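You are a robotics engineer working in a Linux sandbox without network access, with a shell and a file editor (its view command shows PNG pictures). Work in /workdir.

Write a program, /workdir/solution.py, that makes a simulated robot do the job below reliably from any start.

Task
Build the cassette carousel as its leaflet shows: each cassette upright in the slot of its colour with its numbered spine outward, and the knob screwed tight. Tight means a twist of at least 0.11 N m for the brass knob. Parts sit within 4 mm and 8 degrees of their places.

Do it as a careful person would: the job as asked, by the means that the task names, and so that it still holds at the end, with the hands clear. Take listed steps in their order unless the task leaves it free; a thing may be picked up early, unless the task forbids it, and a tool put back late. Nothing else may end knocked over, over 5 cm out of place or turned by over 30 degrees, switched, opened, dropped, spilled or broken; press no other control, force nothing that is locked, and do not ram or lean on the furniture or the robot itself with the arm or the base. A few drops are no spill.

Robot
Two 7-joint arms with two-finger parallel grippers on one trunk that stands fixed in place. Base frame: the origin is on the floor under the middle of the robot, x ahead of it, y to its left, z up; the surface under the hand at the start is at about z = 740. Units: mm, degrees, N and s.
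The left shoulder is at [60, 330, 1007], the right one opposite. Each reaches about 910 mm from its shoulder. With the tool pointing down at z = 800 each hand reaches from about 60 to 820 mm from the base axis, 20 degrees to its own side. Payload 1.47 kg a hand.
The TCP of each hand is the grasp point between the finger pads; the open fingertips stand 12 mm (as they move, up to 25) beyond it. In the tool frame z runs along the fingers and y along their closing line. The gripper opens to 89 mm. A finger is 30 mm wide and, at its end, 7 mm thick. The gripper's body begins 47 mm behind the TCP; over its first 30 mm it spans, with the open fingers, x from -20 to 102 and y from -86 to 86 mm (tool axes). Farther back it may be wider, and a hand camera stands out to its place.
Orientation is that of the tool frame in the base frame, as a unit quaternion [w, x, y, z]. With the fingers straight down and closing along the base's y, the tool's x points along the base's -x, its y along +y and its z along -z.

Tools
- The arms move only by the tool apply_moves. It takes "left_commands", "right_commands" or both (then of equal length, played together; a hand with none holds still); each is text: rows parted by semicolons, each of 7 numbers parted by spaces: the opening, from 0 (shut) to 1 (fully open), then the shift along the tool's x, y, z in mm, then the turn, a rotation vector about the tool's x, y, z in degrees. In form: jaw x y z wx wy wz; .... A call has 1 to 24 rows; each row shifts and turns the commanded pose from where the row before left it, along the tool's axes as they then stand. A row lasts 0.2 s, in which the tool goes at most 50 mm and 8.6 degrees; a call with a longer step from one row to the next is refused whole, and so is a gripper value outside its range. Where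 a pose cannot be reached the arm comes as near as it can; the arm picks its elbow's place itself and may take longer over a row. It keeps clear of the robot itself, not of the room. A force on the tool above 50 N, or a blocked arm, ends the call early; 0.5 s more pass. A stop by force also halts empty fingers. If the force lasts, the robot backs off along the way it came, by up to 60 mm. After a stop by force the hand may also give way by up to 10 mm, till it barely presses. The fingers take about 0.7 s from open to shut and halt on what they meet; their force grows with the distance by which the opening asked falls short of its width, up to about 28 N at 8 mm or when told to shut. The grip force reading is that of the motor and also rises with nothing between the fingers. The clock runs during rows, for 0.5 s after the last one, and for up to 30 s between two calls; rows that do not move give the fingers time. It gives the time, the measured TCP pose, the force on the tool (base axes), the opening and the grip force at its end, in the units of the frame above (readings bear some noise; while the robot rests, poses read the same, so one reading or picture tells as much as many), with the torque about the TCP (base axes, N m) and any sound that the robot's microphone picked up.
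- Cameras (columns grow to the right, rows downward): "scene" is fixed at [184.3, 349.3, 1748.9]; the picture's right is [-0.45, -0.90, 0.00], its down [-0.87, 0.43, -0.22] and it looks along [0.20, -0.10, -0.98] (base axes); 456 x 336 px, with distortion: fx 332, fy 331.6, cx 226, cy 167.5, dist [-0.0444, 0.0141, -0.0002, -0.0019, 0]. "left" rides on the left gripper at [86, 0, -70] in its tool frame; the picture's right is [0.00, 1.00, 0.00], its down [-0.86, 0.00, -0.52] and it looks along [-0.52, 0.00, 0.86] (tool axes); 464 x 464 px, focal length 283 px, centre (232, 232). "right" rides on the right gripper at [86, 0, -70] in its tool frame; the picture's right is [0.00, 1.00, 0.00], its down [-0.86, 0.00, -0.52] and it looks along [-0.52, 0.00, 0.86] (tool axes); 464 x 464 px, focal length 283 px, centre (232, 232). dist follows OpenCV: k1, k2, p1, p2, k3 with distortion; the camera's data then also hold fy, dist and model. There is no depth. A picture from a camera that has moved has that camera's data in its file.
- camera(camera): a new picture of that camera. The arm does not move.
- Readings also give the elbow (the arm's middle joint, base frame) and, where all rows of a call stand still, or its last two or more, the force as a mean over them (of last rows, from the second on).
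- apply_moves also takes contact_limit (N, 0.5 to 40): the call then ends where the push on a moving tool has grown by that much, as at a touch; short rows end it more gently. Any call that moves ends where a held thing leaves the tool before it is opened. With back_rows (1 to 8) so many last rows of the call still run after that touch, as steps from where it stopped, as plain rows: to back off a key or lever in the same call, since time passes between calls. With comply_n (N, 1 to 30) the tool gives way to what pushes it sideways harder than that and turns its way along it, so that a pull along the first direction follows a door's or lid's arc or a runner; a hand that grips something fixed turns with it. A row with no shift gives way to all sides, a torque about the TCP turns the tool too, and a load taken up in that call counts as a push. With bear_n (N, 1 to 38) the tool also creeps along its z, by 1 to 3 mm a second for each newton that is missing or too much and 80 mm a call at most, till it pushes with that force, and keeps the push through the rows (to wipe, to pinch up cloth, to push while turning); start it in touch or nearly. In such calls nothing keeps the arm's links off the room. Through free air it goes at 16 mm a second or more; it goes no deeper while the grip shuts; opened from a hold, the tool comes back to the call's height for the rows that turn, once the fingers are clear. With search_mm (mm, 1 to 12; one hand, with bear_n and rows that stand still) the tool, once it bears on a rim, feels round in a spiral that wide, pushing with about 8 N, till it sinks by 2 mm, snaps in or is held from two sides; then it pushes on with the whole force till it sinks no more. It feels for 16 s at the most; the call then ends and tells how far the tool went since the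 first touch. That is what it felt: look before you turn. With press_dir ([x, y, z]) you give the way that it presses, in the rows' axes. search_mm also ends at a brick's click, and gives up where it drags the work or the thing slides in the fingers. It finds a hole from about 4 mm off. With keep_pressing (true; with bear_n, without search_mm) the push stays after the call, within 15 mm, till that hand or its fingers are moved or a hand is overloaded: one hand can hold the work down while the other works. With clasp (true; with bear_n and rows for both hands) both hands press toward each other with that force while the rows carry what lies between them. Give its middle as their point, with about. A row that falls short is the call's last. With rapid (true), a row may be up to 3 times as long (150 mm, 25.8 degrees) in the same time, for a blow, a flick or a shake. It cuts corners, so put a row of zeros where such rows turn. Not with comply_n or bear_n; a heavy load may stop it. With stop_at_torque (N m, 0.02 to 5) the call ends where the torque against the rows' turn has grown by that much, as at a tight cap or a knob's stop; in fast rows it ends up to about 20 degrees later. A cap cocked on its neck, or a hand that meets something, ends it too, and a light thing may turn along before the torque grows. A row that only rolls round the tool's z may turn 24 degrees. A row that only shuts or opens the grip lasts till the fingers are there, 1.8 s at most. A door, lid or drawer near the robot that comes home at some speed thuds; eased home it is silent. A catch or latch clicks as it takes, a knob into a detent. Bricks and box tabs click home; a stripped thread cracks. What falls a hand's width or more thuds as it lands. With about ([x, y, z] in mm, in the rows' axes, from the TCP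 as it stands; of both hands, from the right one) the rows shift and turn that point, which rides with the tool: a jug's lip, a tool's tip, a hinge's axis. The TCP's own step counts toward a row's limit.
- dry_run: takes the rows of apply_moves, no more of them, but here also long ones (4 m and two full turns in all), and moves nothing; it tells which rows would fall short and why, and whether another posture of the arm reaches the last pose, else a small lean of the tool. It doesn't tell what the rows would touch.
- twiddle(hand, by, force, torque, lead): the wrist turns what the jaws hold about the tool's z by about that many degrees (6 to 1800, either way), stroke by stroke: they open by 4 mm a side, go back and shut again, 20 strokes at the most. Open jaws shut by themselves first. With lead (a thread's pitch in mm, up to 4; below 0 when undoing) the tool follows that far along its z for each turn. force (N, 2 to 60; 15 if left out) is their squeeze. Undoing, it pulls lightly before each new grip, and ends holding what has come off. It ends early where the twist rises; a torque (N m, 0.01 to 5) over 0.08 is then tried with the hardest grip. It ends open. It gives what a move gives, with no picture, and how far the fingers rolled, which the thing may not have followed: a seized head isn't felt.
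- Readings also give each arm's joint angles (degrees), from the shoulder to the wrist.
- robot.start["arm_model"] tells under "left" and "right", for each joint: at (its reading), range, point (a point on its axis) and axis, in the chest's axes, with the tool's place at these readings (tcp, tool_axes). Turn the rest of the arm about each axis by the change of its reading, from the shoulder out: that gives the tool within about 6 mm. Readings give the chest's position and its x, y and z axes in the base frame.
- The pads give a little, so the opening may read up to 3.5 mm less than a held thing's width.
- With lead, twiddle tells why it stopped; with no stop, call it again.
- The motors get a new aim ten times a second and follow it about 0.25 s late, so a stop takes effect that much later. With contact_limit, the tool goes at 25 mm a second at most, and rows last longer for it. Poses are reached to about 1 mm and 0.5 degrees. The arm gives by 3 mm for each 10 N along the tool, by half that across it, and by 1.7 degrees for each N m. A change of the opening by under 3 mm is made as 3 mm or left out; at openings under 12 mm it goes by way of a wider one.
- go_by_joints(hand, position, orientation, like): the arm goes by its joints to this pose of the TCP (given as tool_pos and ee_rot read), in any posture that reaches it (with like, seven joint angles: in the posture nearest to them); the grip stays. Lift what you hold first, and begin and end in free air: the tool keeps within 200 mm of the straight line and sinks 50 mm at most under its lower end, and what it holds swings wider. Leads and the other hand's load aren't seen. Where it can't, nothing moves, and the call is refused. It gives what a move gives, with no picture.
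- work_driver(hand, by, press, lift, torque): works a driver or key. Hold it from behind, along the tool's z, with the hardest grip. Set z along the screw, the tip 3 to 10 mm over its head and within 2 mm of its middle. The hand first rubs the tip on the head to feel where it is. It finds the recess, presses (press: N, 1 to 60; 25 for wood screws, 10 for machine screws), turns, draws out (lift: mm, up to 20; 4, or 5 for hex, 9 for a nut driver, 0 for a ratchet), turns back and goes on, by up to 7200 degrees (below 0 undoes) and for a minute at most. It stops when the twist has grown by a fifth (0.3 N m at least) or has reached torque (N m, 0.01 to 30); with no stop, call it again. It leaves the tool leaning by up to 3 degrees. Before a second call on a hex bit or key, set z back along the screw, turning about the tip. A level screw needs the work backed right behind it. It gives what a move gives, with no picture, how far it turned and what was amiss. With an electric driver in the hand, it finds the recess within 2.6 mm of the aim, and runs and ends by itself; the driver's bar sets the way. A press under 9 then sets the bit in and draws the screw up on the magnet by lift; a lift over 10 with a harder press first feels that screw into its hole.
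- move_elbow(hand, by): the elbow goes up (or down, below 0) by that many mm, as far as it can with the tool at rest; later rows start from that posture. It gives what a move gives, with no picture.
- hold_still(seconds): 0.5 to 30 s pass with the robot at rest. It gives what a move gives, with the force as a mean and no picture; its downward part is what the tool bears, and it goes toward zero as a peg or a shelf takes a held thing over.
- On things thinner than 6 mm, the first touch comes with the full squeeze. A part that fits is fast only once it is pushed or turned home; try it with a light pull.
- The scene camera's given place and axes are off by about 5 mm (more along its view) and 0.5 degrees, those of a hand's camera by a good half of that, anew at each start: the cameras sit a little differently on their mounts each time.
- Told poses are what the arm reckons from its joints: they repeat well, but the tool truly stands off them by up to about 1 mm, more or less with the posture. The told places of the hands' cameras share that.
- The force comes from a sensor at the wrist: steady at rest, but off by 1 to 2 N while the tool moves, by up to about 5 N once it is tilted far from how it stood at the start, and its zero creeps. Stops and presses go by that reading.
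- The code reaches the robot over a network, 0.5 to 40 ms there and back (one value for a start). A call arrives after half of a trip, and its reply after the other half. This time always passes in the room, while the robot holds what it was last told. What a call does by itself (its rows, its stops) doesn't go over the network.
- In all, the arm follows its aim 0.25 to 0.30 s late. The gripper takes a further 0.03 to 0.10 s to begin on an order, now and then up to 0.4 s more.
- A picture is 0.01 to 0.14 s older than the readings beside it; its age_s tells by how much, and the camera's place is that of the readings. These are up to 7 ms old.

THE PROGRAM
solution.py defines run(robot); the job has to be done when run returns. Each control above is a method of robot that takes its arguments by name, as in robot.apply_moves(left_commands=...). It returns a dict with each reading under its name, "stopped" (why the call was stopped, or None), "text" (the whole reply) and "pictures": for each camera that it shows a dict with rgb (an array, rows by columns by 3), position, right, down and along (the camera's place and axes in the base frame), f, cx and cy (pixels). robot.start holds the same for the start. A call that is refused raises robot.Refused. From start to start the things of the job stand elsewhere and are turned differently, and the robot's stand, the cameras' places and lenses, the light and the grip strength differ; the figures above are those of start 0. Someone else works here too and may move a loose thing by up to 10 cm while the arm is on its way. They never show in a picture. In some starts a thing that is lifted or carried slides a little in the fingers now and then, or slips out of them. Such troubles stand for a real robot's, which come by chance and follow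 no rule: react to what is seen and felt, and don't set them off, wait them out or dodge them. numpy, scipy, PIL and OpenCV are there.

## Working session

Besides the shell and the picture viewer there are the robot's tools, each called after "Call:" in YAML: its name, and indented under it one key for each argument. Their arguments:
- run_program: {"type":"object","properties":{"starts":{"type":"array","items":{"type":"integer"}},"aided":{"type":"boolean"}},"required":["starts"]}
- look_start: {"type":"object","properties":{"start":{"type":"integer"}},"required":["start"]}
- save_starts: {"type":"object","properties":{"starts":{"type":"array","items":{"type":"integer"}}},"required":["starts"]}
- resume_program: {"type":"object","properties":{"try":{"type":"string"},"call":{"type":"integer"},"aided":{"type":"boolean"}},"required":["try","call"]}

Start 0 reads:
time: 0.0
left_tool_pos: [412.2, 477.1, 1093.2]
left_ee_rot: [0.0, 0.0, 1.0, 0.0]
left_wrist_force: [0.0, 0.0, 0.0]
left_torque: [0.0, 0.0, 0.0]
left_finger_gap: 88.8
left_grasp_force: 0.1
left_joint angles: [-46.1, -19.8, 19.1, 114.9, 6.4, 83.9, 151.2]
left_elbow: [35.8, 280.1, 1299.0]
right_tool_pos: [461.1, 41.8, 1023.0]
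right_ee_rot: [0.0, 0.0, 1.0, 0.0]
right_wrist_force: [0.0, 0.0, 0.0]
right_torque: [0.0, 0.0, 0.0]
right_finger_gap: 88.8
right_grasp_force: 0.0
right_joint angles: [37.2, 13.6, 6.4, 90.8, -1.6, 75.6, -136.1]
right_elbow: [152.0, -253.0, 1279.8]
chest position: [0.1, -0.1, 1006.9]
chest axes: [[1.0, 0.0, 0.0], [0.0, 1.0, 0.0], [0.0, 0.0, 1.0]]
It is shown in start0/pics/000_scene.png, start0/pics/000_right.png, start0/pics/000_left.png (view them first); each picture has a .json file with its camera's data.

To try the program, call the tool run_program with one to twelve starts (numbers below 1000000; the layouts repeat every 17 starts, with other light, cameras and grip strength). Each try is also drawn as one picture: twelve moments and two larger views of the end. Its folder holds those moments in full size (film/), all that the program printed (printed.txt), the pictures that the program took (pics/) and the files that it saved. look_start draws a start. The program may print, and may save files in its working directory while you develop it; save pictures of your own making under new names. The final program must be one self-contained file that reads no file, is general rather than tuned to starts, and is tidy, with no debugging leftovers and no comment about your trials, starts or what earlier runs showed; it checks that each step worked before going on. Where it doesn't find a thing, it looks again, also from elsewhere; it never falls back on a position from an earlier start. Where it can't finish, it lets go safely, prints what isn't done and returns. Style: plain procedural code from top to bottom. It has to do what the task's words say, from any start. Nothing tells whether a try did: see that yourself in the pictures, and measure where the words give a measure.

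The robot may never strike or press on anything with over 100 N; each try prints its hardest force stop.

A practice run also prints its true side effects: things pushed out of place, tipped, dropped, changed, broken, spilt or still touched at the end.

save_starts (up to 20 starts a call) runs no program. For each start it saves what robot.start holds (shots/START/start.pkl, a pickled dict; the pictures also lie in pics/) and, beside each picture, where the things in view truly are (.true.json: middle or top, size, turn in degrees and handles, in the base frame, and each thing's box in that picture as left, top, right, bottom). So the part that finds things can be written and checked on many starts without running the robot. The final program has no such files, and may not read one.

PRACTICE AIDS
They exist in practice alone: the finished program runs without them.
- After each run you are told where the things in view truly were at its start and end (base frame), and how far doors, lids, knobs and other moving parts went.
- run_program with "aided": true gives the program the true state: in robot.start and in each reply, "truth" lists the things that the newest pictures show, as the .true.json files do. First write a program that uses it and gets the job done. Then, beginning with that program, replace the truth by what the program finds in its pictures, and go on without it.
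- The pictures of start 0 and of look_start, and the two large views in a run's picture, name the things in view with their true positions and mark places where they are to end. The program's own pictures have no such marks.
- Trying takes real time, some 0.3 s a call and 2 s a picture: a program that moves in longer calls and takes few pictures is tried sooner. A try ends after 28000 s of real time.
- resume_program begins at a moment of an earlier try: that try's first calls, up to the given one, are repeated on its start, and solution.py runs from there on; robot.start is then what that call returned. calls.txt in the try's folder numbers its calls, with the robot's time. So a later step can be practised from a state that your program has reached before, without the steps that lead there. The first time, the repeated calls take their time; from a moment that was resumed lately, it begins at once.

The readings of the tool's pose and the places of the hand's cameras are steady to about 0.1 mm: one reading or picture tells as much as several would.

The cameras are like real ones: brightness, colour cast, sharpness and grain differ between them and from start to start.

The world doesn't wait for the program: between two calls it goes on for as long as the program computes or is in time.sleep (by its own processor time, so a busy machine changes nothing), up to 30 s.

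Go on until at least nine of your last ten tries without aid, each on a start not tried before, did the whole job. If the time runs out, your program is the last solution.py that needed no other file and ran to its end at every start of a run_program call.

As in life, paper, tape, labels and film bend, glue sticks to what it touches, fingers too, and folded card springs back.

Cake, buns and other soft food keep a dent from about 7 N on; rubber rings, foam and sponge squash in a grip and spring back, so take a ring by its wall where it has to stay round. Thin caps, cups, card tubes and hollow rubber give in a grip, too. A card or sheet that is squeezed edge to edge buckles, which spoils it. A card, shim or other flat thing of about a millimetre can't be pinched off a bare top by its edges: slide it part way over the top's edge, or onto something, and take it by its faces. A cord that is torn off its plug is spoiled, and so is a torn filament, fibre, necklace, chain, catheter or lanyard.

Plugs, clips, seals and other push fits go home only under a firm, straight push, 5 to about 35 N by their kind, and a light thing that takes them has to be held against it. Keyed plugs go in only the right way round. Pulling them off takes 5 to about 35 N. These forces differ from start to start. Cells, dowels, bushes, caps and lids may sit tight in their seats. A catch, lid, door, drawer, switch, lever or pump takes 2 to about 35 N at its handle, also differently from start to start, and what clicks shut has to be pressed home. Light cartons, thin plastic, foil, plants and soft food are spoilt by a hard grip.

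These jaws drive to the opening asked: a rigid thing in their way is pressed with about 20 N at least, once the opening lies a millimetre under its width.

```bash
cd /workdir; ls -laR . | head -50; cat start0/pics/*.json; nproc; python3 -V; pip list 2>/dev/null
```

```text
.:
total 16
drwxr-xr-x  4 agent agent 4096 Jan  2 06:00 .
drwxr-xr-x 22 root  root  4096 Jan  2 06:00 ..
drwxr-xr-x  2 agent agent 4096 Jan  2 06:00 pics
drwxr-xr-x  3 agent agent 4096 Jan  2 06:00 start0

./pics:
total 8
drwxr-xr-x 2 agent agent 4096 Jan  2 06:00 .
drwxr-xr-x 4 agent agent 4096 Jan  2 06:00 ..

./start0:
total 12
drwxr-xr-x 3 agent agent 4096 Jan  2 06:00 .
drwxr-xr-x 4 agent agent 4096 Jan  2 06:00 ..
drwxr-xr-x 2 agent agent 4096 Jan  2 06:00 pics

./start0/pics:
total 820
drwxr-xr-x 2 agent agent   4096 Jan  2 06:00 .
drwxr-xr-x 3 agent agent   4096 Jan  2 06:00 ..
-rw-r--r-- 1 agent agent    191 Jan  1  1970 000_left.json
-rw-r--r-- 1 agent agent 288027 Jan  1  1970 000_left.png
-rw-r--r-- 1 agent agent    191 Jan  1  1970 000_right.json
-rw-r--r-- 1 agent agent 261170 Jan  1  1970 000_right.png
-rw-r--r-- 1 agent agent    277 Jan  1  1970 000_scene.json
-rw-r--r-- 1 agent agent 264063 Jan  1  1970 000_scene.png
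{"position": [325.7, 477.8, 1164.6], "right": [-0.0018, 1.0, 0.001], "down": [0.8565, 0.001, 0.5162], "along": [0.5162, 0.0018, -0.8565], "f": 282.6, "cx": 232.0, "cy": 232.0, "age_s": 0.041}{"position": [375.8, 41.1, 1094.0], "right": [-0.001, 1.0, 0.0011], "down": [0.8565, 0.0003, 0.5161], "along": [0.5161, 0.0015, -0.8565], "f": 282.6, "cx": 232.0, "cy": 232.0, "age_s": 0.026}{"position": [184.3, 349.3, 1748.9], "right": [-0.4454, -0.8953, 0.0], "down": [-0.8737, 0.4346, -0.2186], "along": [0.1957, -0.0974, -0.9758], "f": 332.0, "cx": 226.0, "cy": 167.5, "fy": 331.6, "dist": [-0.0444, 0.0141, -0.0002, -0.0019, 0], "model": "radial", "age_s": 0.115}2
Python 3.13.15
```

View /workdir/start0/pics/000_scene.png

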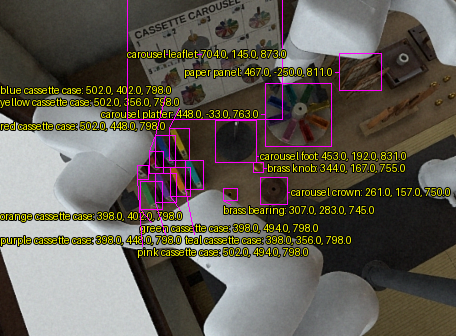

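View /workdir/start0/pics/000_right.png

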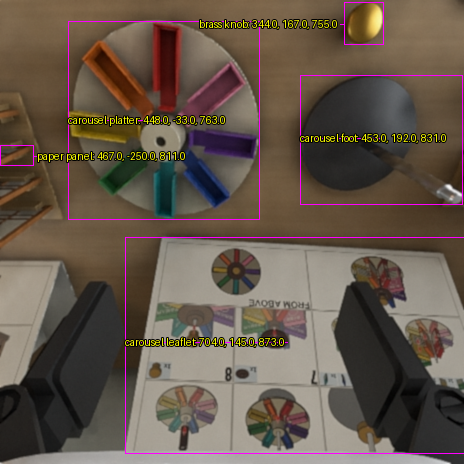

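View /workdir/start0/pics/000_left.png

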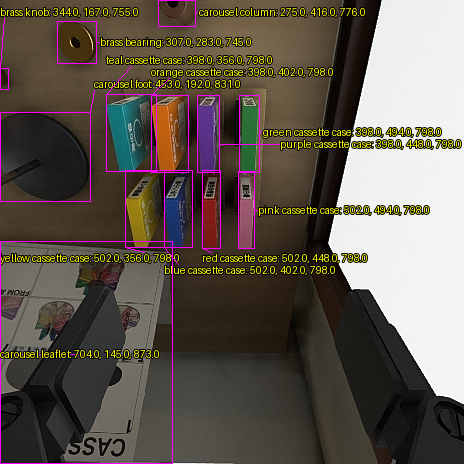

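Call:
save_starts:
  starts: [0,1,2,3,4,5,6,7,8,9,10,11,12,13,14,15,16]

```text
shots/0: start.pkl, pics/000_scene.true.json, pics/000_right.true.json, pics/000_left.true.json
shots/1: start.pkl, pics/000_scene.true.json, pics/000_right.true.json, pics/000_left.true.json
shots/2: start.pkl, pics/000_scene.true.json, pics/000_right.true.json, pics/000_left.true.json
shots/3: start.pkl, pics/000_scene.true.json, pics/000_right.true.json, pics/000_left.true.json
shots/4: start.pkl, pics/000_scene.true.json, pics/000_right.true.json, pics/000_left.true.json
shots/5: start.pkl, pics/000_scene.true.json, pics/000_right.true.json, pics/000_left.true.json
shots/6: start.pkl, pics/000_scene.true.json, pics/000_right.true.json, pics/000_left.true.json
shots/7: start.pkl, pics/000_scene.true.json, pics/000_right.true.json, pics/000_left.true.json
shots/8: start.pkl, pics/000_scene.true.json, pics/000_right.true.json, pics/000_left.true.json
shots/9: start.pkl, pics/000_scene.true.json, pics/000_right.true.json, pics/000_left.true.json
shots/10: start.pkl, pics/000_scene.true.json, pics/000_right.true.json, pics/000_left.true.json
shots/11: start.pkl, pics/000_scene.true.json, pics/000_right.true.json, pics/000_left.true.json
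shots/12: start.pkl, pics/000_scene.true.json, pics/000_right.true.json, pics/000_left.true.json
shots/13: start.pkl, pics/000_scene.true.json, pics/000_right.true.json, pics/000_left.true.json
shots/14: start.pkl, pics/000_scene.true.json, pics/000_right.true.json, pics/000_left.true.json
shots/15: start.pkl, pics/000_scene.true.json, pics/000_right.true.json, pics/000_left.true.json
shots/16: start.pkl, pics/000_scene.true.json, pics/000_right.true.json, pics/000_left.true.json
```

Call:
look_start:
  start: 1

```text
time: 0.0
left_tool_pos: [421.0, 483.4, 1045.8]
left_ee_rot: [0.0, 0.0, 1.0, 0.0]
left_wrist_force: [0.0, 0.0, 0.0]
left_torque: [0.0, 0.0, 0.0]
left_finger_gap: 88.9
left_grasp_force: 0.0
left_joint angles: [-29.2, -17.0, 5.4, 121.3, 1.6, 75.6, 155.5]
left_elbow: [31.0, 308.0, 1302.0]
right_tool_pos: [514.4, -16.3, 999.6]
right_ee_rot: [0.0, 0.0, 1.0, 0.0]
right_wrist_force: [0.0, 0.0, 0.0]
right_torque: [0.0, 0.0, 0.0]
right_finger_gap: 88.9
right_grasp_force: 0.0
right_joint angles: [13.3, 16.2, 24.8, 92.6, -7.1, 72.7, -140.6]
right_elbow: [179.1, -279.1, 1274.9]
chest position: [0.1, 0.1, 1007.0]
chest axes: [[1.0, 0.0, 0.0], [0.0, 1.0, 0.0], [0.0, 0.0, 1.0]]
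pictures: runs/002_start1/pics/000_scene.png, runs/002_start1/pics/000_right.png, runs/002_start1/pics/000_left.png
```

```bash
cd /workdir; ls shots/0 shots/0/pics; for c in scene right left; do echo; echo $c; cat shots/0/pics/000_$c.true.json; done; python3 -c "
import pickle
s=pickle.load(open('shots/0/start.pkl','rb'))
for k,v in s.items():
    if k!='pictures': print(k,v)
for k,v in s['pictures'].items(): print(k,{a:(b if a!='rgb' else b.shape) for a,b in v.items()})
"; python3 -c "
import cv2,scipy,numpy,PIL;print(cv2.__version__,scipy.__version__,numpy.__version__)
try:
    import matplotlib;print('mpl')
except Exception as e: print(e)
"; which gcc g++ cc
```

```text
shots/0:
pics
start.pkl

shots/0/pics:
000_left.json
000_left.png
000_left.true.json
000_right.json
000_right.png
000_right.true.json
000_scene.json
000_scene.png
000_scene.true.json

scene
{"time_s": 0.0, "things": [{"name": "carousel foot", "centre": [453.0, 192.0, 831.0], "size": [132.0, 132.0, 182.0], "yaw": -90.0, "tilt": 0, "foot_top_z": [740.0, 922.0], "box": [215, 120, 256, 162]}, {"name": "brass bearing", "centre": [307.0, 283.0, 745.0], "size": [42.0, 40.0, 11.0], "yaw": -145.0, "tilt": 0, "foot_top_z": [740.0, 751.0], "box": [223, 188, 237, 200]}, {"name": "carousel platter", "centre": [448.0, -33.0, 763.0], "size": [216.0, 209.0, 46.0], "yaw": -97.0, "tilt": 0, "foot_top_z": [740.0, 786.0], "box": [265, 83, 331, 146]}, {"name": "red cassette case", "centre": [502.0, 448.0, 798.0], "size": [17.0, 69.0, 109.0], "yaw": -90.0, "tilt": 0, "foot_top_z": [744.0, 853.0], "box": [149, 151, 163, 173]}, {"name": "orange cassette case", "centre": [398.0, 402.0, 798.0], "size": [17.0, 69.0, 109.0], "yaw": -90.0, "tilt": 0, "foot_top_z": [744.0, 853.0], "box": [170, 167, 190, 196]}, {"name": "yellow cassette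 case", "centre": [502.0, 356.0, 798.0], "size": [17.0, 69.0, 109.0], "yaw": -90.0, "tilt": 0, "foot_top_z": [744.0, 853.0], "box": [169, 128, 189, 160]}, {"name": "green cassette case", "centre": [398.0, 494.0, 798.0], "size": [17.0, 69.0, 109.0], "yaw": -90.0, "tilt": 0, "foot_top_z": [744.0, 853.0], "box": [140, 181, 162, 209]}, {"name": "teal cassette case", "centre": [398.0, 356.0, 798.0], "size": [17.0, 69.0, 109.0], "yaw": -90.0, "tilt": 0, "foot_top_z": [744.0, 853.0], "box": [185, 160, 203, 189]}, {"name": "blue cassette case", "centre": [502.0, 402.0, 798.0], "size": [17.0, 69.0, 109.0], "yaw": -90.0, "tilt": 0, "foot_top_z": [744.0, 853.0], "box": [155, 135, 175, 167]}, {"name": "purple cassette case", "centre": [398.0, 448.0, 798.0], "size": [17.0, 69.0, 109.0], "yaw": -90.0, "tilt": 0, "foot_top_z": [744.0, 853.0], "box": [155, 173, 176, 202]}, {"name": "pink cassette case", "centre": [502.0, 494.0, 798.0], "size": [17.0, 69.0, 109.0], "yaw": -90.0, "tilt": 0, "foot_top_z": [744.0, 853.0], "box": [137, 165, 148, 179]}, {"name": "carousel column", "centre": [275.0, 416.0, 776.0], "size": [28.0, 27.0, 72.0], "yaw": -122.0, "tilt": 0, "foot_top_z": [740.0, 812.0]}, {"name": "carousel crown", "centre": [261.0, 157.0, 750.0], "size": [84.0, 80.0, 20.0], "yaw": -84.0, "tilt": 0, "foot_top_z": [740.0, 760.0], "box": [260, 177, 287, 204]}, {"name": "brass knob", "centre": [344.0, 167.0, 755.0], "size": [32.0, 32.0, 31.0], "yaw": 77.0, "tilt": 0, "foot_top_z": [740.0, 771.0], "box": [253, 162, 263, 172]}, {"name": "carousel leaflet", "centre": [704.0, 145.0, 873.0], "size": [420.0, 193.0, 265.0], "yaw": -94.0, "tilt": 0, "foot_top_z": [740.0, 1005.0], "box": [127, -6, 282, 119]}, {"name": "paper panel", "centre": [467.0, -250.0, 811.0], "size": [98.0, 5.0, 134.0], "yaw":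 -90.0, "tilt": 2, "foot_top_z": [744.0, 878.0], "box": [339, 53, 381, 90]}]}
right
{"time_s": 0.0, "things": [{"name": "carousel foot", "centre": [453.0, 192.0, 831.0], "size": [132.0, 132.0, 182.0], "yaw": -90.0, "tilt": 0, "foot_top_z": [740.0, 922.0], "box": [300, 75, 462, 204]}, {"name": "brass bearing", "centre": [307.0, 283.0, 745.0], "size": [42.0, 40.0, 11.0], "yaw": -145.0, "tilt": 0, "foot_top_z": [740.0, 751.0]}, {"name": "carousel platter", "centre": [448.0, -33.0, 763.0], "size": [216.0, 209.0, 46.0], "yaw": -97.0, "tilt": 0, "foot_top_z": [740.0, 786.0], "box": [68, 21, 259, 219]}, {"name": "red cassette case", "centre": [502.0, 448.0, 798.0], "size": [17.0, 69.0, 109.0], "yaw": -90.0, "tilt": 0, "foot_top_z": [744.0, 853.0]}, {"name": "orange cassette case", "centre": [398.0, 402.0, 798.0], "size": [17.0, 69.0, 109.0], "yaw": -90.0, "tilt": 0, "foot_top_z": [744.0, 853.0]}, {"name": "yellow cassette case", "centre": [502.0, 356.0, 798.0], "size": [17.0, 69.0, 109.0], "yaw": -90.0, "tilt": 0, "foot_top_z": [744.0, 853.0]}, {"name": "green cassette case", "centre": [398.0, 494.0, 798.0], "size": [17.0, 69.0, 109.0], "yaw": -90.0, "tilt": 0, "foot_top_z": [744.0, 853.0]}, {"name": "teal cassette case", "centre": [398.0, 356.0, 798.0], "size": [17.0, 69.0, 109.0], "yaw": -90.0, "tilt": 0, "foot_top_z": [744.0, 853.0]}, {"name": "blue cassette case", "centre": [502.0, 402.0, 798.0], "size": [17.0, 69.0, 109.0], "yaw": -90.0, "tilt": 0, "foot_top_z": [744.0, 853.0]}, {"name": "purple cassette case", "centre": [398.0, 448.0, 798.0], "size": [17.0, 69.0, 109.0], "yaw": -90.0, "tilt": 0, "foot_top_z": [744.0, 853.0]}, {"name": "pink cassette case", "centre": [502.0, 494.0, 798.0], "size": [17.0, 69.0, 109.0], "yaw": -90.0, "tilt": 0, "foot_top_z": [744.0, 853.0]},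 {"name": "carousel column", "centre": [275.0, 416.0, 776.0], "size": [28.0, 27.0, 72.0], "yaw": -122.0, "tilt": 0, "foot_top_z": [740.0, 812.0]}, {"name": "carousel crown", "centre": [261.0, 157.0, 750.0], "size": [84.0, 80.0, 20.0], "yaw": -84.0, "tilt": 0, "foot_top_z": [740.0, 760.0]}, {"name": "brass knob", "centre": [344.0, 167.0, 755.0], "size": [32.0, 32.0, 31.0], "yaw": 77.0, "tilt": 0, "foot_top_z": [740.0, 771.0], "box": [344, 2, 383, 44]}, {"name": "carousel leaflet", "centre": [704.0, 145.0, 873.0], "size": [420.0, 193.0, 265.0], "yaw": -94.0, "tilt": 0, "foot_top_z": [740.0, 1005.0], "box": [125, 237, 464, 453]}, {"name": "paper panel", "centre": [467.0, -250.0, 811.0], "size": [98.0, 5.0, 134.0], "yaw": -90.0, "tilt": 2, "foot_top_z": [744.0, 878.0], "box": [0, 145, 33, 165]}]}
left
{"time_s": 0.0, "things": [{"name": "carousel foot", "centre": [453.0, 192.0, 831.0], "size": [132.0, 132.0, 182.0], "yaw": -90.0, "tilt": 0, "foot_top_z": [740.0, 922.0], "box": [0, 112, 90, 201]}, {"name": "brass bearing", "centre": [307.0, 283.0, 745.0], "size": [42.0, 40.0, 11.0], "yaw": -145.0, "tilt": 0, "foot_top_z": [740.0, 751.0], "box": [57, 21, 96, 63]}, {"name": "carousel platter", "centre": [448.0, -33.0, 763.0], "size": [216.0, 209.0, 46.0], "yaw": -97.0, "tilt": 0, "foot_top_z": [740.0, 786.0]}, {"name": "red cassette case", "centre": [502.0, 448.0, 798.0], "size": [17.0, 69.0, 109.0], "yaw": -90.0, "tilt": 0, "foot_top_z": [744.0, 853.0], "box": [202, 170, 220, 248]}, {"name": "orange cassette case", "centre": [398.0, 402.0, 798.0], "size": [17.0, 69.0, 109.0], "yaw": -90.0, "tilt": 0, "foot_top_z": [744.0, 853.0], "box": [151, 95, 188, 172]}, {"name": "yellow cassette case", "centre": [502.0, 356.0, 798.0], "size": [17.0, 69.0, 109.0], "yaw": -90.0, "tilt": 0,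 "foot_top_z": [744.0, 853.0], "box": [125, 170, 164, 247]}, {"name": "green cassette case", "centre": [398.0, 494.0, 798.0], "size": [17.0, 69.0, 109.0], "yaw": -90.0, "tilt": 0, "foot_top_z": [744.0, 853.0], "box": [239, 95, 259, 172]}, {"name": "teal cassette case", "centre": [398.0, 356.0, 798.0], "size": [17.0, 69.0, 109.0], "yaw": -90.0, "tilt": 0, "foot_top_z": [744.0, 853.0], "box": [106, 94, 156, 171]}, {"name": "blue cassette case", "centre": [502.0, 402.0, 798.0], "size": [17.0, 69.0, 109.0], "yaw": -90.0, "tilt": 0, "foot_top_z": [744.0, 853.0], "box": [164, 170, 192, 247]}, {"name": "purple cassette case", "centre": [398.0, 448.0, 798.0], "size": [17.0, 69.0, 109.0], "yaw": -90.0, "tilt": 0, "foot_top_z": [744.0, 853.0], "box": [197, 95, 219, 172]}, {"name": "pink cassette case", "centre": [502.0, 494.0, 798.0], "size": [17.0, 69.0, 109.0], "yaw": -90.0, "tilt": 0, "foot_top_z": [744.0, 853.0], "box": [238, 171, 254, 248]}, {"name": "carousel column", "centre": [275.0, 416.0, 776.0], "size": [28.0, 27.0, 72.0], "yaw": -122.0, "tilt": 0, "foot_top_z": [740.0, 812.0], "box": [158, 0, 195, 26]}, {"name": "carousel crown", "centre": [261.0, 157.0, 750.0], "size": [84.0, 80.0, 20.0], "yaw": -84.0, "tilt": 0, "foot_top_z": [740.0, 760.0]}, {"name": "brass knob", "centre": [344.0, 167.0, 755.0], "size": [32.0, 32.0, 31.0], "yaw": 77.0, "tilt": 0, "foot_top_z": [740.0, 771.0], "box": [0, 68, 8, 89]}, {"name": "carousel leaflet", "centre": [704.0, 145.0, 873.0], "size": [420.0, 193.0, 265.0], "yaw": -94.0, "tilt": 0, "foot_top_z": [740.0, 1005.0], "box": [0, 241, 172, 463]}, {"name": "paper panel", "centre": [467.0, -250.0, 811.0], "size": [98.0, 5.0, 134.0], "yaw": -90.0, "tilt": 2, "foot_top_z": [744.0, 878.0]}]}stopped None
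text time: 0.0
left_tool_pos: [412.2, 477.1, 1093.2]
left_ee_rot: [0.0, 0.0, 1.0, 0.0]
left_wrist_force: [0.0, 0.0, 0.0]
left_torque: [0.0, 0.0, 0.0]
left_finger_gap: 88.8
left_grasp_force: 0.1
left_joint angles: [-46.1, -19.8, 19.1, 114.9, 6.4, 83.9, 151.2]
left_elbow: [35.8, 280.1, 1299.0]
right_tool_pos: [461.1, 41.8, 1023.0]
right_ee_rot: [0.0, 0.0, 1.0, 0.0]
right_wrist_force: [0.0, 0.0, 0.0]
right_torque: [0.0, 0.0, 0.0]
right_finger_gap: 88.8
right_grasp_force: 0.0
right_joint angles: [37.2, 13.6, 6.4, 90.8, -1.6, 75.6, -136.1]
right_elbow: [152.0, -253.0, 1279.8]
chest position: [0.1, -0.1, 1006.9]
chest axes: [[1.0, 0.0, 0.0], [0.0, 1.0, 0.0], [0.0, 0.0, 1.0]]
time 0.0
left_tool_pos [412.2, 477.1, 1093.2]
left_ee_rot [0.0, 0.0, 1.0, 0.0]
left_wrist_force [0.0, 0.0, 0.0]
left_torque [0.0, 0.0, 0.0]
left_finger_gap 88.8
left_grasp_force 0.1
left_joint angles [-46.1, -19.8, 19.1, 114.9, 6.4, 83.9, 151.2]
left_elbow [35.8, 280.1, 1299.0]
right_tool_pos [461.1, 41.8, 1023.0]
right_ee_rot [0.0, 0.0, 1.0, 0.0]
right_wrist_force [0.0, 0.0, 0.0]
right_torque [0.0, 0.0, 0.0]
right_finger_gap 88.8
right_grasp_force 0.0
right_joint angles [37.2, 13.6, 6.4, 90.8, -1.6, 75.6, -136.1]
right_elbow [152.0, -253.0, 1279.8]
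chest position [0.1, -0.1, 1006.9]
chest axes [[1.0, 0.0, 0.0], [0.0, 1.0, 0.0], [0.0, 0.0, 1.0]]
arm_model {'left': {'at': [-46.14, -19.83, 19.07, 114.9, 6.41, 83.94, 151.22], 'range': [[-175.0, 175.0], [-116.0, 118.0], [-175.0, 175.0], [-3.0, 181.0], [-175.0, 175.0], [-95.0, 178.0], [-175.0, 175.0]], 'point': [[60.0, 330.0, 0.0], [60.0, 330.0, 0.0], [-8.9, 258.3, 275.6], [35.8, 280.1, 292.5], [345.6, 440.5, 333.0], [345.6, 440.5, 333.0], [412.2, 477.1, 236.0]], 'axis': [[0.0, 0.0, -1.0], [-0.721, 0.6929, 0.0], [0.2351, 0.2446, -0.9407], [-0.4684, 0.8765, 0.1109], [-0.8715, -0.479, 0.1052], [-0.4817, 0.8763, -0.0002], [-0.0004, 0.0, 1.0]], 'slides': [False, False, False, False, False, False, False], 'tcp': [412.3, 477.1, 86.3], 'tool_axes': [[-1.0, -0.0004, -0.0004], [-0.0004, 1.0, 0.0], [0.0004, 0.0, -1.0]]}, 'right': {'at': [37.25, 13.59, 6.45, 90.84, -1.57, 75.62, -136.1], 'range': [[-175.0, 175.0], [-116.0, 118.0], [-175.0, 175.0], [-3.0, 181.0], [-175.0, 175.0], [-95.0, 178.0], [-175.0, 175.0]], 'point': [[60.0, -330.0, 0.0], [60.0, -330.0, 0.0], [114.8, -288.3, 284.8], [151.6, -252.9, 272.5], [406.0, -11.0, 262.7], [406.0, -11.0, 262.7], [460.8, 41.7, 165.8]], 'axis': [[0.0, 0.0, 1.0], [-0.6053, 0.796, 0.0], [0.1871, 0.1422, 0.972], [-0.6883, 0.7249, 0.0264], [0.698, 0.6718, -0.2478], [-0.6935, 0.7205, -0.0002], [0.0005, 0.0002, -1.0]], 'slides': [False, False, False, False, False, False, False], 'tcp': [460.9, 41.7, 16.0], 'tool_axes': [[-1.0, -0.0001, -0.0005], [-0.0001, 1.0, 0.0002], [0.0005, 0.0002, -1.0]]}}
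scene {'position': array([ 184.3,  349.3, 1748.9]), 'right': array([-0.4454, -0.8953,  0.    ]), 'down': array([-0.8737,  0.4346, -0.2186]), 'along': array([ 0.1957, -0.0974, -0.9758]), 'f': 332.0, 'cx': 226.0, 'cy': 167.5, 'fy': 331.6, 'dist': array([-0.0444,  0.0141, -0.0002, -0.0019,  0.    ]), 'model': 'radial', 'age_s': 0.115, 'rgb': (336, 456, 3)}
right {'position': array([ 375.8,   41.1, 1094. ]), 'right': array([-0.001 ,  1.    ,  0.0011]), 'down': array([8.565e-01, 3.000e-04, 5.161e-01]), 'along': array([ 0.5161,  0.0015, -0.8565]), 'f': 282.6, 'cx': 232.0, 'cy': 232.0, 'age_s': 0.026, 'rgb': (464, 464, 3)}
left {'position': array([ 325.7,  477.8, 1164.6]), 'right': array([-0.0018,  1.    ,  0.001 ]), 'down': array([0.8565, 0.001 , 0.5162]), 'along': array([ 0.5162,  0.0018, -0.8565]), 'f': 282.6, 'cx': 232.0, 'cy': 232.0, 'age_s': 0.041, 'rgb': (464, 464, 3)}
4.12.0 1.16.1 2.3.5
No module named 'matplotlib'which: no gcc in (/usr/local/sbin:/usr/local/bin:/usr/sbin:/usr/bin:/sbin:/bin)
which: no g++ in (/usr/local/sbin:/usr/local/bin:/usr/sbin:/usr/bin:/sbin:/bin)
which: no cc in (/usr/local/sbin:/usr/local/bin:/usr/sbin:/usr/bin:/sbin:/bin)
```

View /workdir/runs/002_start1/pics/000_scene.png

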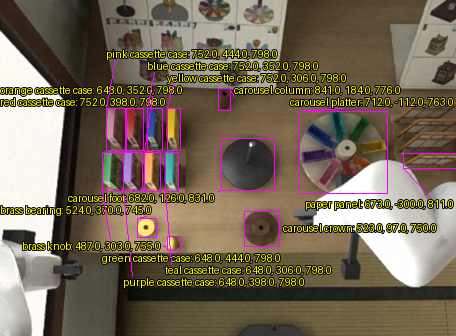

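```bash
cd /workdir; mkdir -p v; cat > m1.py <<'E'
import pickle,json,numpy as np,cv2
S=[pickle.load(open(f'shots/{i}/start.pkl','rb')) for i in range(17)]
for i,s in enumerate(S):
    T=json.load(open(f'shots/{i}/pics/000_scene.true.json'))['things']
    print('---',i,'L',s['left_tool_pos'],s['left_ee_rot'],'R',s['right_tool_pos'],s['right_ee_rot'],'scene',s['pictures']['scene']['position'],s['pictures']['scene']['rgb'].shape,s['pictures']['scene']['f'],s['pictures']['left']['f'], s['chest position'])
    print('; '.join(f"{t['name'].replace('carousel ','').replace(' cassette case','').replace('brass ','')} {[int(x) for x in t['centre']]} {int(t['yaw'])}" for t in T))
def mont(ims,n):
    h=max(i.shape[0] for i in ims);w=max(i.shape[1] for i in ims)
    o=np.zeros((h*((len(ims)+n-1)//n),w*n,3),np.uint8)
    for k,i in enumerate(ims): o[k//n*h:k//n*h+i.shape[0],k%n*w:k%n*w+i.shape[1]]=i
    return o[:,:,::-1]
cv2.imwrite('v/sc1.png',mont([s['pictures']['scene']['rgb'] for s in S[:9]],3))
cv2.imwrite('v/sc2.png',mont([s['pictures']['scene']['rgb'] for s in S[9:]],3))
cv2.imwrite('v/r1.png',mont([s['pictures']['right']['rgb'] for s in S[:9]],3))
cv2.imwrite('v/l1.png',mont([s['pictures']['left']['rgb'] for s in S[:9]],3))
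E
python3 m1.py
```

```text
--- 0 L [412.2, 477.1, 1093.2] [0.0, 0.0, 1.0, 0.0] R [461.1, 41.8, 1023.0] [0.0, 0.0, 1.0, 0.0] scene [ 184.3  349.3 1748.9] (336, 456, 3) 332.0 282.6 [0.1, -0.1, 1006.9]
foot [453, 192, 831] -90; bearing [307, 283, 745] -145; platter [448, -33, 763] -97; red [502, 448, 798] -90; orange [398, 402, 798] -90; yellow [502, 356, 798] -90; green [398, 494, 798] -90; teal [398, 356, 798] -90; blue [502, 402, 798] -90; purple [398, 448, 798] -90; pink [502, 494, 798] -90; column [275, 416, 776] -122; crown [261, 157, 750] -84; knob [344, 167, 755] 77; leaflet [704, 145, 873] -94; paper panel [467, -250, 811] -90
--- 1 L [421.0, 483.4, 1045.8] [0.0, 0.0, 1.0, 0.0] R [514.4, -16.3, 999.6] [0.0, 0.0, 1.0, 0.0] scene [ 415.9  179.6 1779.8] (336, 456, 3) 430.7 282.6 [0.1, 0.1, 1007.0]
foot [682, 126, 831] 112; bearing [524, 370, 745] -12; platter [712, -112, 763] -81; red [752, 398, 798] -90; orange [648, 352, 798] -90; yellow [752, 306, 798] -90; green [648, 444, 798] -90; teal [648, 306, 798] -90; blue [752, 352, 798] -90; purple [648, 398, 798] -90; pink [752, 444, 798] -90; column [841, 184, 776] 166; crown [523, 97, 750] -61; knob [487, 303, 755] 2; lantern post [555, -267, 828] -90; paper panel [673, -300, 811] -90
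--- 2 L [452.5, 453.5, 1009.7] [-0.001, 0.0, 1.0, -0.001] R [389.9, -42.4, 1072.1] [0.001, -0.001, 1.0, 0.0] scene [ 318.9  220.3 1750.9] (336, 456, 3) 359.5 282.6 [-0.2, 0.0, 1007.0]
foot [586, 102, 831] -112; bearing [431, 84, 745] -126; platter [703, -145, 763] -86; red [702, 348, 798] -90; orange [598, 302, 798] -90; yellow [702, 256, 798] -90; green [598, 394, 798] -90; teal [598, 256, 798] -90; blue [702, 302, 798] -90; purple [598, 348, 798] -90; pink [702, 394, 798] -90; column [493, 384, 776] -35; crown [479, -74, 750] 22; knob [802, 411, 755] -110; lantern post [505, -317, 828] -90; lantern post [505, -369, 828] 90
--- 3 L [424.9, 423.4, 1067.5] [0.001, 0.002, 1.0, 0.003] R [462.7, 7.5, 1083.9] [0.0, -0.001, 1.0, 0.0] scene [ 241.3 -807.4 1664.9] (336, 456, 3) 430.7 282.6 [-0.1, -0.0, 1006.9]
foot [648, 90, 831] -90; bearing [685, 205, 745] 2; platter [510, -147, 763] 98; red [652, 348, 798] -90; orange [548, 302, 798] -90; yellow [652, 256, 798] -90; green [548, 394, 798] -90; teal [548, 256, 798] -90; blue [652, 302, 798] -90; purple [548, 348, 798] -90; pink [652, 394, 798] -90; column [464, 193, 776] 4; crown [485, 60, 750] -114; knob [452, 418, 755] 141; lantern post [455, -317, 828] -90
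--- 4 L [472.0, 437.8, 1009.0] [-0.001, -0.002, 1.0, -0.001] R [460.4, -48.0, 1029.2] [0.0, 0.0, 1.0, 0.0] scene [ 489.1  279.3 1772.5] (336, 456, 3) 341.5 282.6 [-0.2, 0.1, 1006.9]
foot [587, 112, 831] -17; bearing [783, 81, 745] -120; platter [645, -122, 763] -103; red [702, 348, 798] -90; orange [598, 302, 798] -90; yellow [702, 256, 798] -90; green [598, 394, 798] -90; teal [598, 256, 798] -90; blue [702, 302, 798] -90; purple [598, 348, 798] -90; pink [702, 394, 798] -90; column [464, 319, 776] -176; crown [733, 173, 750] -99; knob [564, 459, 755] 83; lantern post [505, -317, 828] -90; lantern post [505, -369, 828] 90
--- 5 L [450.5, 374.3, 996.1] [0.0, 0.0, 1.0, 0.0] R [458.3, -67.7, 1029.0] [0.0, 0.0, 1.0, 0.0] scene [ 430.3  -85.2 1766.7] (336, 456, 3) 379.9 282.6 [0.1, -0.0, 1007.1]
foot [610, 86, 831] -171; bearing [757, 138, 745] 64; platter [687, -141, 763] -107; red [702, 348, 798] -90; orange [598, 302, 798] -90; yellow [702, 256, 798] -90; green [598, 394, 798] -90; teal [598, 256, 798] -90; blue [702, 302, 798] -90; purple [598, 348, 798] -90; pink [702, 394, 798] -90; column [727, 212, 776] -136; crown [487, -137, 750] -83; knob [460, 292, 755] 149; lantern post [505, -317, 828] -90; lantern post [505, -369, 828] 90
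--- 6 L [385.2, 476.3, 1094.3] [0.0, 0.0, 1.0, 0.0] R [390.2, 34.1, 1085.8] [0.0, 0.0, 1.0, 0.0] scene [ 280.2   20.9 2095.9] (336, 456, 3) 430.7 282.6 [-0.2, 0.1, 1007.2]
foot [702, 216, 831] 3; bearing [587, 230, 745] 101; platter [689, -62, 763] -83; red [702, 448, 798] -90; orange [598, 402, 798] -90; yellow [702, 356, 798] -90; green [598, 494, 798] -90; teal [598, 356, 798] -90; blue [702, 402, 798] -90; purple [598, 448, 798] -90; pink [702, 494, 798] -90; column [506, 458, 776] -38; crown [481, 117, 750] -149; knob [505, 380, 755] 11; lantern post [505, -217, 828] -90; lantern post [505, -269, 828] 90
--- 7 L [358.8, 395.5, 1094.2] [0.0, 0.0, 1.0, 0.0] R [493.3, -10.1, 1064.4] [0.001, 0.0, 1.0, 0.001] scene [ 260.4 -586.5 1433. ] (336, 456, 3) 387.6 282.6 [-0.2, 0.0, 1006.9]
foot [485, 109, 831] -112; bearing [280, 338, 745] -163; platter [476, -118, 763] -84; red [502, 348, 798] -90; orange [398, 302, 798] -90; yellow [502, 256, 798] -90; green [398, 394, 798] -90; teal [398, 256, 798] -90; blue [502, 302, 798] -90; purple [398, 348, 798] -90; pink [502, 394, 798] -90; column [237, 180, 776] -180; crown [282, -79, 750] -36; knob [322, 208, 755] -115; leaflet [740, 123, 873] -88; paper panel [503, -350, 811] -90
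--- 8 L [429.5, 370.7, 1062.4] [0.0, -0.002, 1.0, 0.001] R [457.7, -67.9, 1003.3] [0.0, -0.001, 1.0, 0.0] scene [ 513.3   22.4 1776.4] (336, 456, 3) 396.8 282.6 [-0.0, 0.1, 1006.8]
foot [749, 114, 831] 159; bearing [537, 365, 745] 67; platter [743, -144, 763] -7; red [752, 348, 798] -90; orange [648, 302, 798] -90; yellow [752, 256, 798] -90; green [648, 394, 798] -90; teal [648, 256, 798] -90; blue [752, 302, 798] -90; purple [648, 348, 798] -90; pink [752, 394, 798] -90; column [542, 95, 776] -65; crown [506, -69, 750] -141; knob [862, 278, 755] 71; lantern post [555, -317, 828] -90; lantern post [555, -369, 828] 90
--- 9 L [448.3, 458.0, 1004.9] [0.0, 0.0, 1.0, 0.0] R [390.3, -33.1, 1064.6] [0.0, -0.001, 1.0, 0.0] scene [ 395.1   -2.  1785.9] (336, 456, 3) 388.7 282.6 [0.1, 0.1, 1007.0]
foot [645, 75, 831] -86; bearing [424, 325, 745] -15; platter [625, -158, 763] -80; red [652, 348, 798] -90; orange [548, 302, 798] -90; yellow [652, 256, 798] -90; green [548, 394, 798] -90; teal [548, 256, 798] -90; blue [652, 302, 798] -90; purple [548, 348, 798] -90; pink [652, 394, 798] -90; column [444, 92, 776] 30; crown [434, -94, 750] -91; knob [512, 35, 755] -123; lantern post [455, -317, 828] -90; paper panel [573, -350, 811] -90
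--- 10 L [423.7, 480.9, 1040.3] [0.0, 0.0, 1.0, 0.0] R [459.5, 55.7, 1012.6] [0.0, -0.001, 1.0, 0.001] scene [  41.1  -85.3 2056.3] (336, 456, 3) 430.7 282.6 [0.1, -0.1, 1007.1]
foot [497, 182, 831] 136; bearing [316, 184, 745] -119; platter [498, -53, 763] -177; red [502, 448, 798] -90; orange [398, 402, 798] -90; yellow [502, 356, 798] -90; green [398, 494, 798] -90; teal [398, 356, 798] -90; blue [502, 402, 798] -90; purple [398, 448, 798] -90; pink [502, 494, 798] -90; column [344, -45, 776] -53; crown [306, 86, 750] 84; knob [278, 516, 755] -79; paper panel [467, -250, 811] -90; paper panel [503, -250, 811] -90
--- 11 L [307.1, 384.7, 1016.5] [0.001, 0.0, 1.0, 0.0] R [461.2, 38.4, 1007.8] [0.0, 0.0, 1.0, 0.0] scene [ 439.2  205.7 1794.1] (336, 456, 3) 430.7 282.6 [-0.2, -0.1, 1007.0]
foot [719, 219, 831] -53; bearing [579, 223, 745] -5; platter [599, -47, 763] -157; red [702, 448, 798] -90; orange [598, 402, 798] -90; yellow [702, 356, 798] -90; green [598, 494, 798] -90; teal [598, 356, 798] -90; blue [702, 402, 798] -90; purple [598, 448, 798] -90; pink [702, 494, 798] -90; column [512, 383, 776] -137; crown [478, 182, 750] -3; knob [478, 552, 755] 171; lantern post [505, -217, 828] -90; lantern post [505, -269, 828] 90
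--- 12 L [382.7, 458.0, 1068.2] [0.0, 0.0, 1.0, 0.0] R [461.6, 30.7, 998.6] [0.0, 0.0, 1.0, 0.0] scene [ 503.6 -528.3 1436. ] (336, 456, 3) 388.1 282.6 [0.2, 0.0, 1007.0]
foot [723, 192, 831] 148; bearing [590, 265, 745] -9; platter [705, -64, 763] -93; red [752, 448, 798] -90; orange [648, 402, 798] -90; yellow [752, 356, 798] -90; green [648, 494, 798] -90; teal [648, 356, 798] -90; blue [752, 402, 798] -90; purple [648, 448, 798] -90; pink [752, 494, 798] -90; column [512, 349, 776] 83; crown [532, 17, 750] 177; knob [550, 172, 755] 43; lantern post [555, -217, 828] -90; paper panel [673, -250, 811] -90
--- 13 L [488.8, 407.2, 1038.1] [0.0, -0.001, 1.0, 0.0] R [462.8, -19.8, 1073.2] [0.001, 0.0, 1.0, 0.0] scene [ 348.6  192.3 1777.1] (336, 456, 3) 370.0 282.6 [-0.1, -0.1, 1006.9]
foot [652, 71, 831] -168; bearing [502, 446, 745] -70; platter [687, -158, 763] -14; red [702, 348, 798] -90; orange [598, 302, 798] -90; yellow [702, 256, 798] -90; green [598, 394, 798] -90; teal [598, 256, 798] -90; blue [702, 302, 798] -90; purple [598, 348, 798] -90; pink [702, 394, 798] -90; column [491, 332, 776] -128; crown [483, -57, 750] 157; knob [643, 206, 755] 55; lantern post [505, -317, 828] -90
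--- 14 L [351.2, 368.9, 1094.1] [-0.001, -0.001, 1.0, 0.001] R [511.1, -55.4, 1039.8] [-0.001, 0.0, 1.0, 0.0] scene [ 274.8    2.5 1764.9] (336, 456, 3) 380.6 282.6 [-0.2, -0.0, 1007.0]
foot [567, 87, 831] -10; bearing [420, 147, 745] 93; platter [595, -130, 763] 93; red [602, 348, 798] -90; orange [498, 302, 798] -90; yellow [602, 256, 798] -90; green [498, 394, 798] -90; teal [498, 256, 798] -90; blue [602, 302, 798] -90; purple [498, 348, 798] -90; pink [602, 394, 798] -90; column [400, 222, 776] 129; crown [406, -120, 750] -137; knob [406, 356, 755] 178; lantern post [405, -317, 828] -90; paper panel [523, -350, 811] -90
--- 15 L [426.4, 321.1, 1021.2] [-0.001, 0.0, 1.0, 0.0] R [497.3, -32.5, 1036.7] [0.0, 0.0, 1.0, 0.0] scene [ 371.4  338.9 1755.7] (336, 456, 3) 334.4 282.6 [0.0, 0.0, 1006.8]
foot [686, 87, 831] 58; bearing [528, 173, 745] -165; platter [683, -162, 763] -96; red [702, 348, 798] -90; orange [598, 302, 798] -90; yellow [702, 256, 798] -90; green [598, 394, 798] -90; teal [598, 256, 798] -90; blue [702, 302, 798] -90; purple [598, 348, 798] -90; pink [702, 394, 798] -90; column [483, 89, 776] 65; crown [490, -23, 750] 88; knob [501, 458, 755] 148; lantern post [505, -317, 828] -90; paper panel [623, -350, 811] -90
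--- 16 L [409.8, 342.7, 1055.3] [0.001, 0.0, 1.0, 0.0] R [499.5, 20.9, 1031.4] [0.0, 0.0, 1.0, 0.0] scene [ 160.1 -830.7 1556.1] (336, 456, 3) 430.7 282.6 [-0.1, 0.1, 1006.9]
foot [649, 138, 831] 82; bearing [517, 119, 745] -142; platter [636, -70, 763] -88; red [702, 348, 798] -90; orange [598, 302, 798] -90; yellow [702, 256, 798] -90; green [598, 394, 798] -90; teal [598, 256, 798] -90; blue [702, 302, 798] -90; purple [598, 348, 798] -90; pink [702, 394, 798] -90; column [805, 70, 776] -177; crown [465, -16, 750] 179; knob [487, 301, 755] -64; lantern post [505, -317, 828] -90; lantern post [505, -369, 828] 90
```

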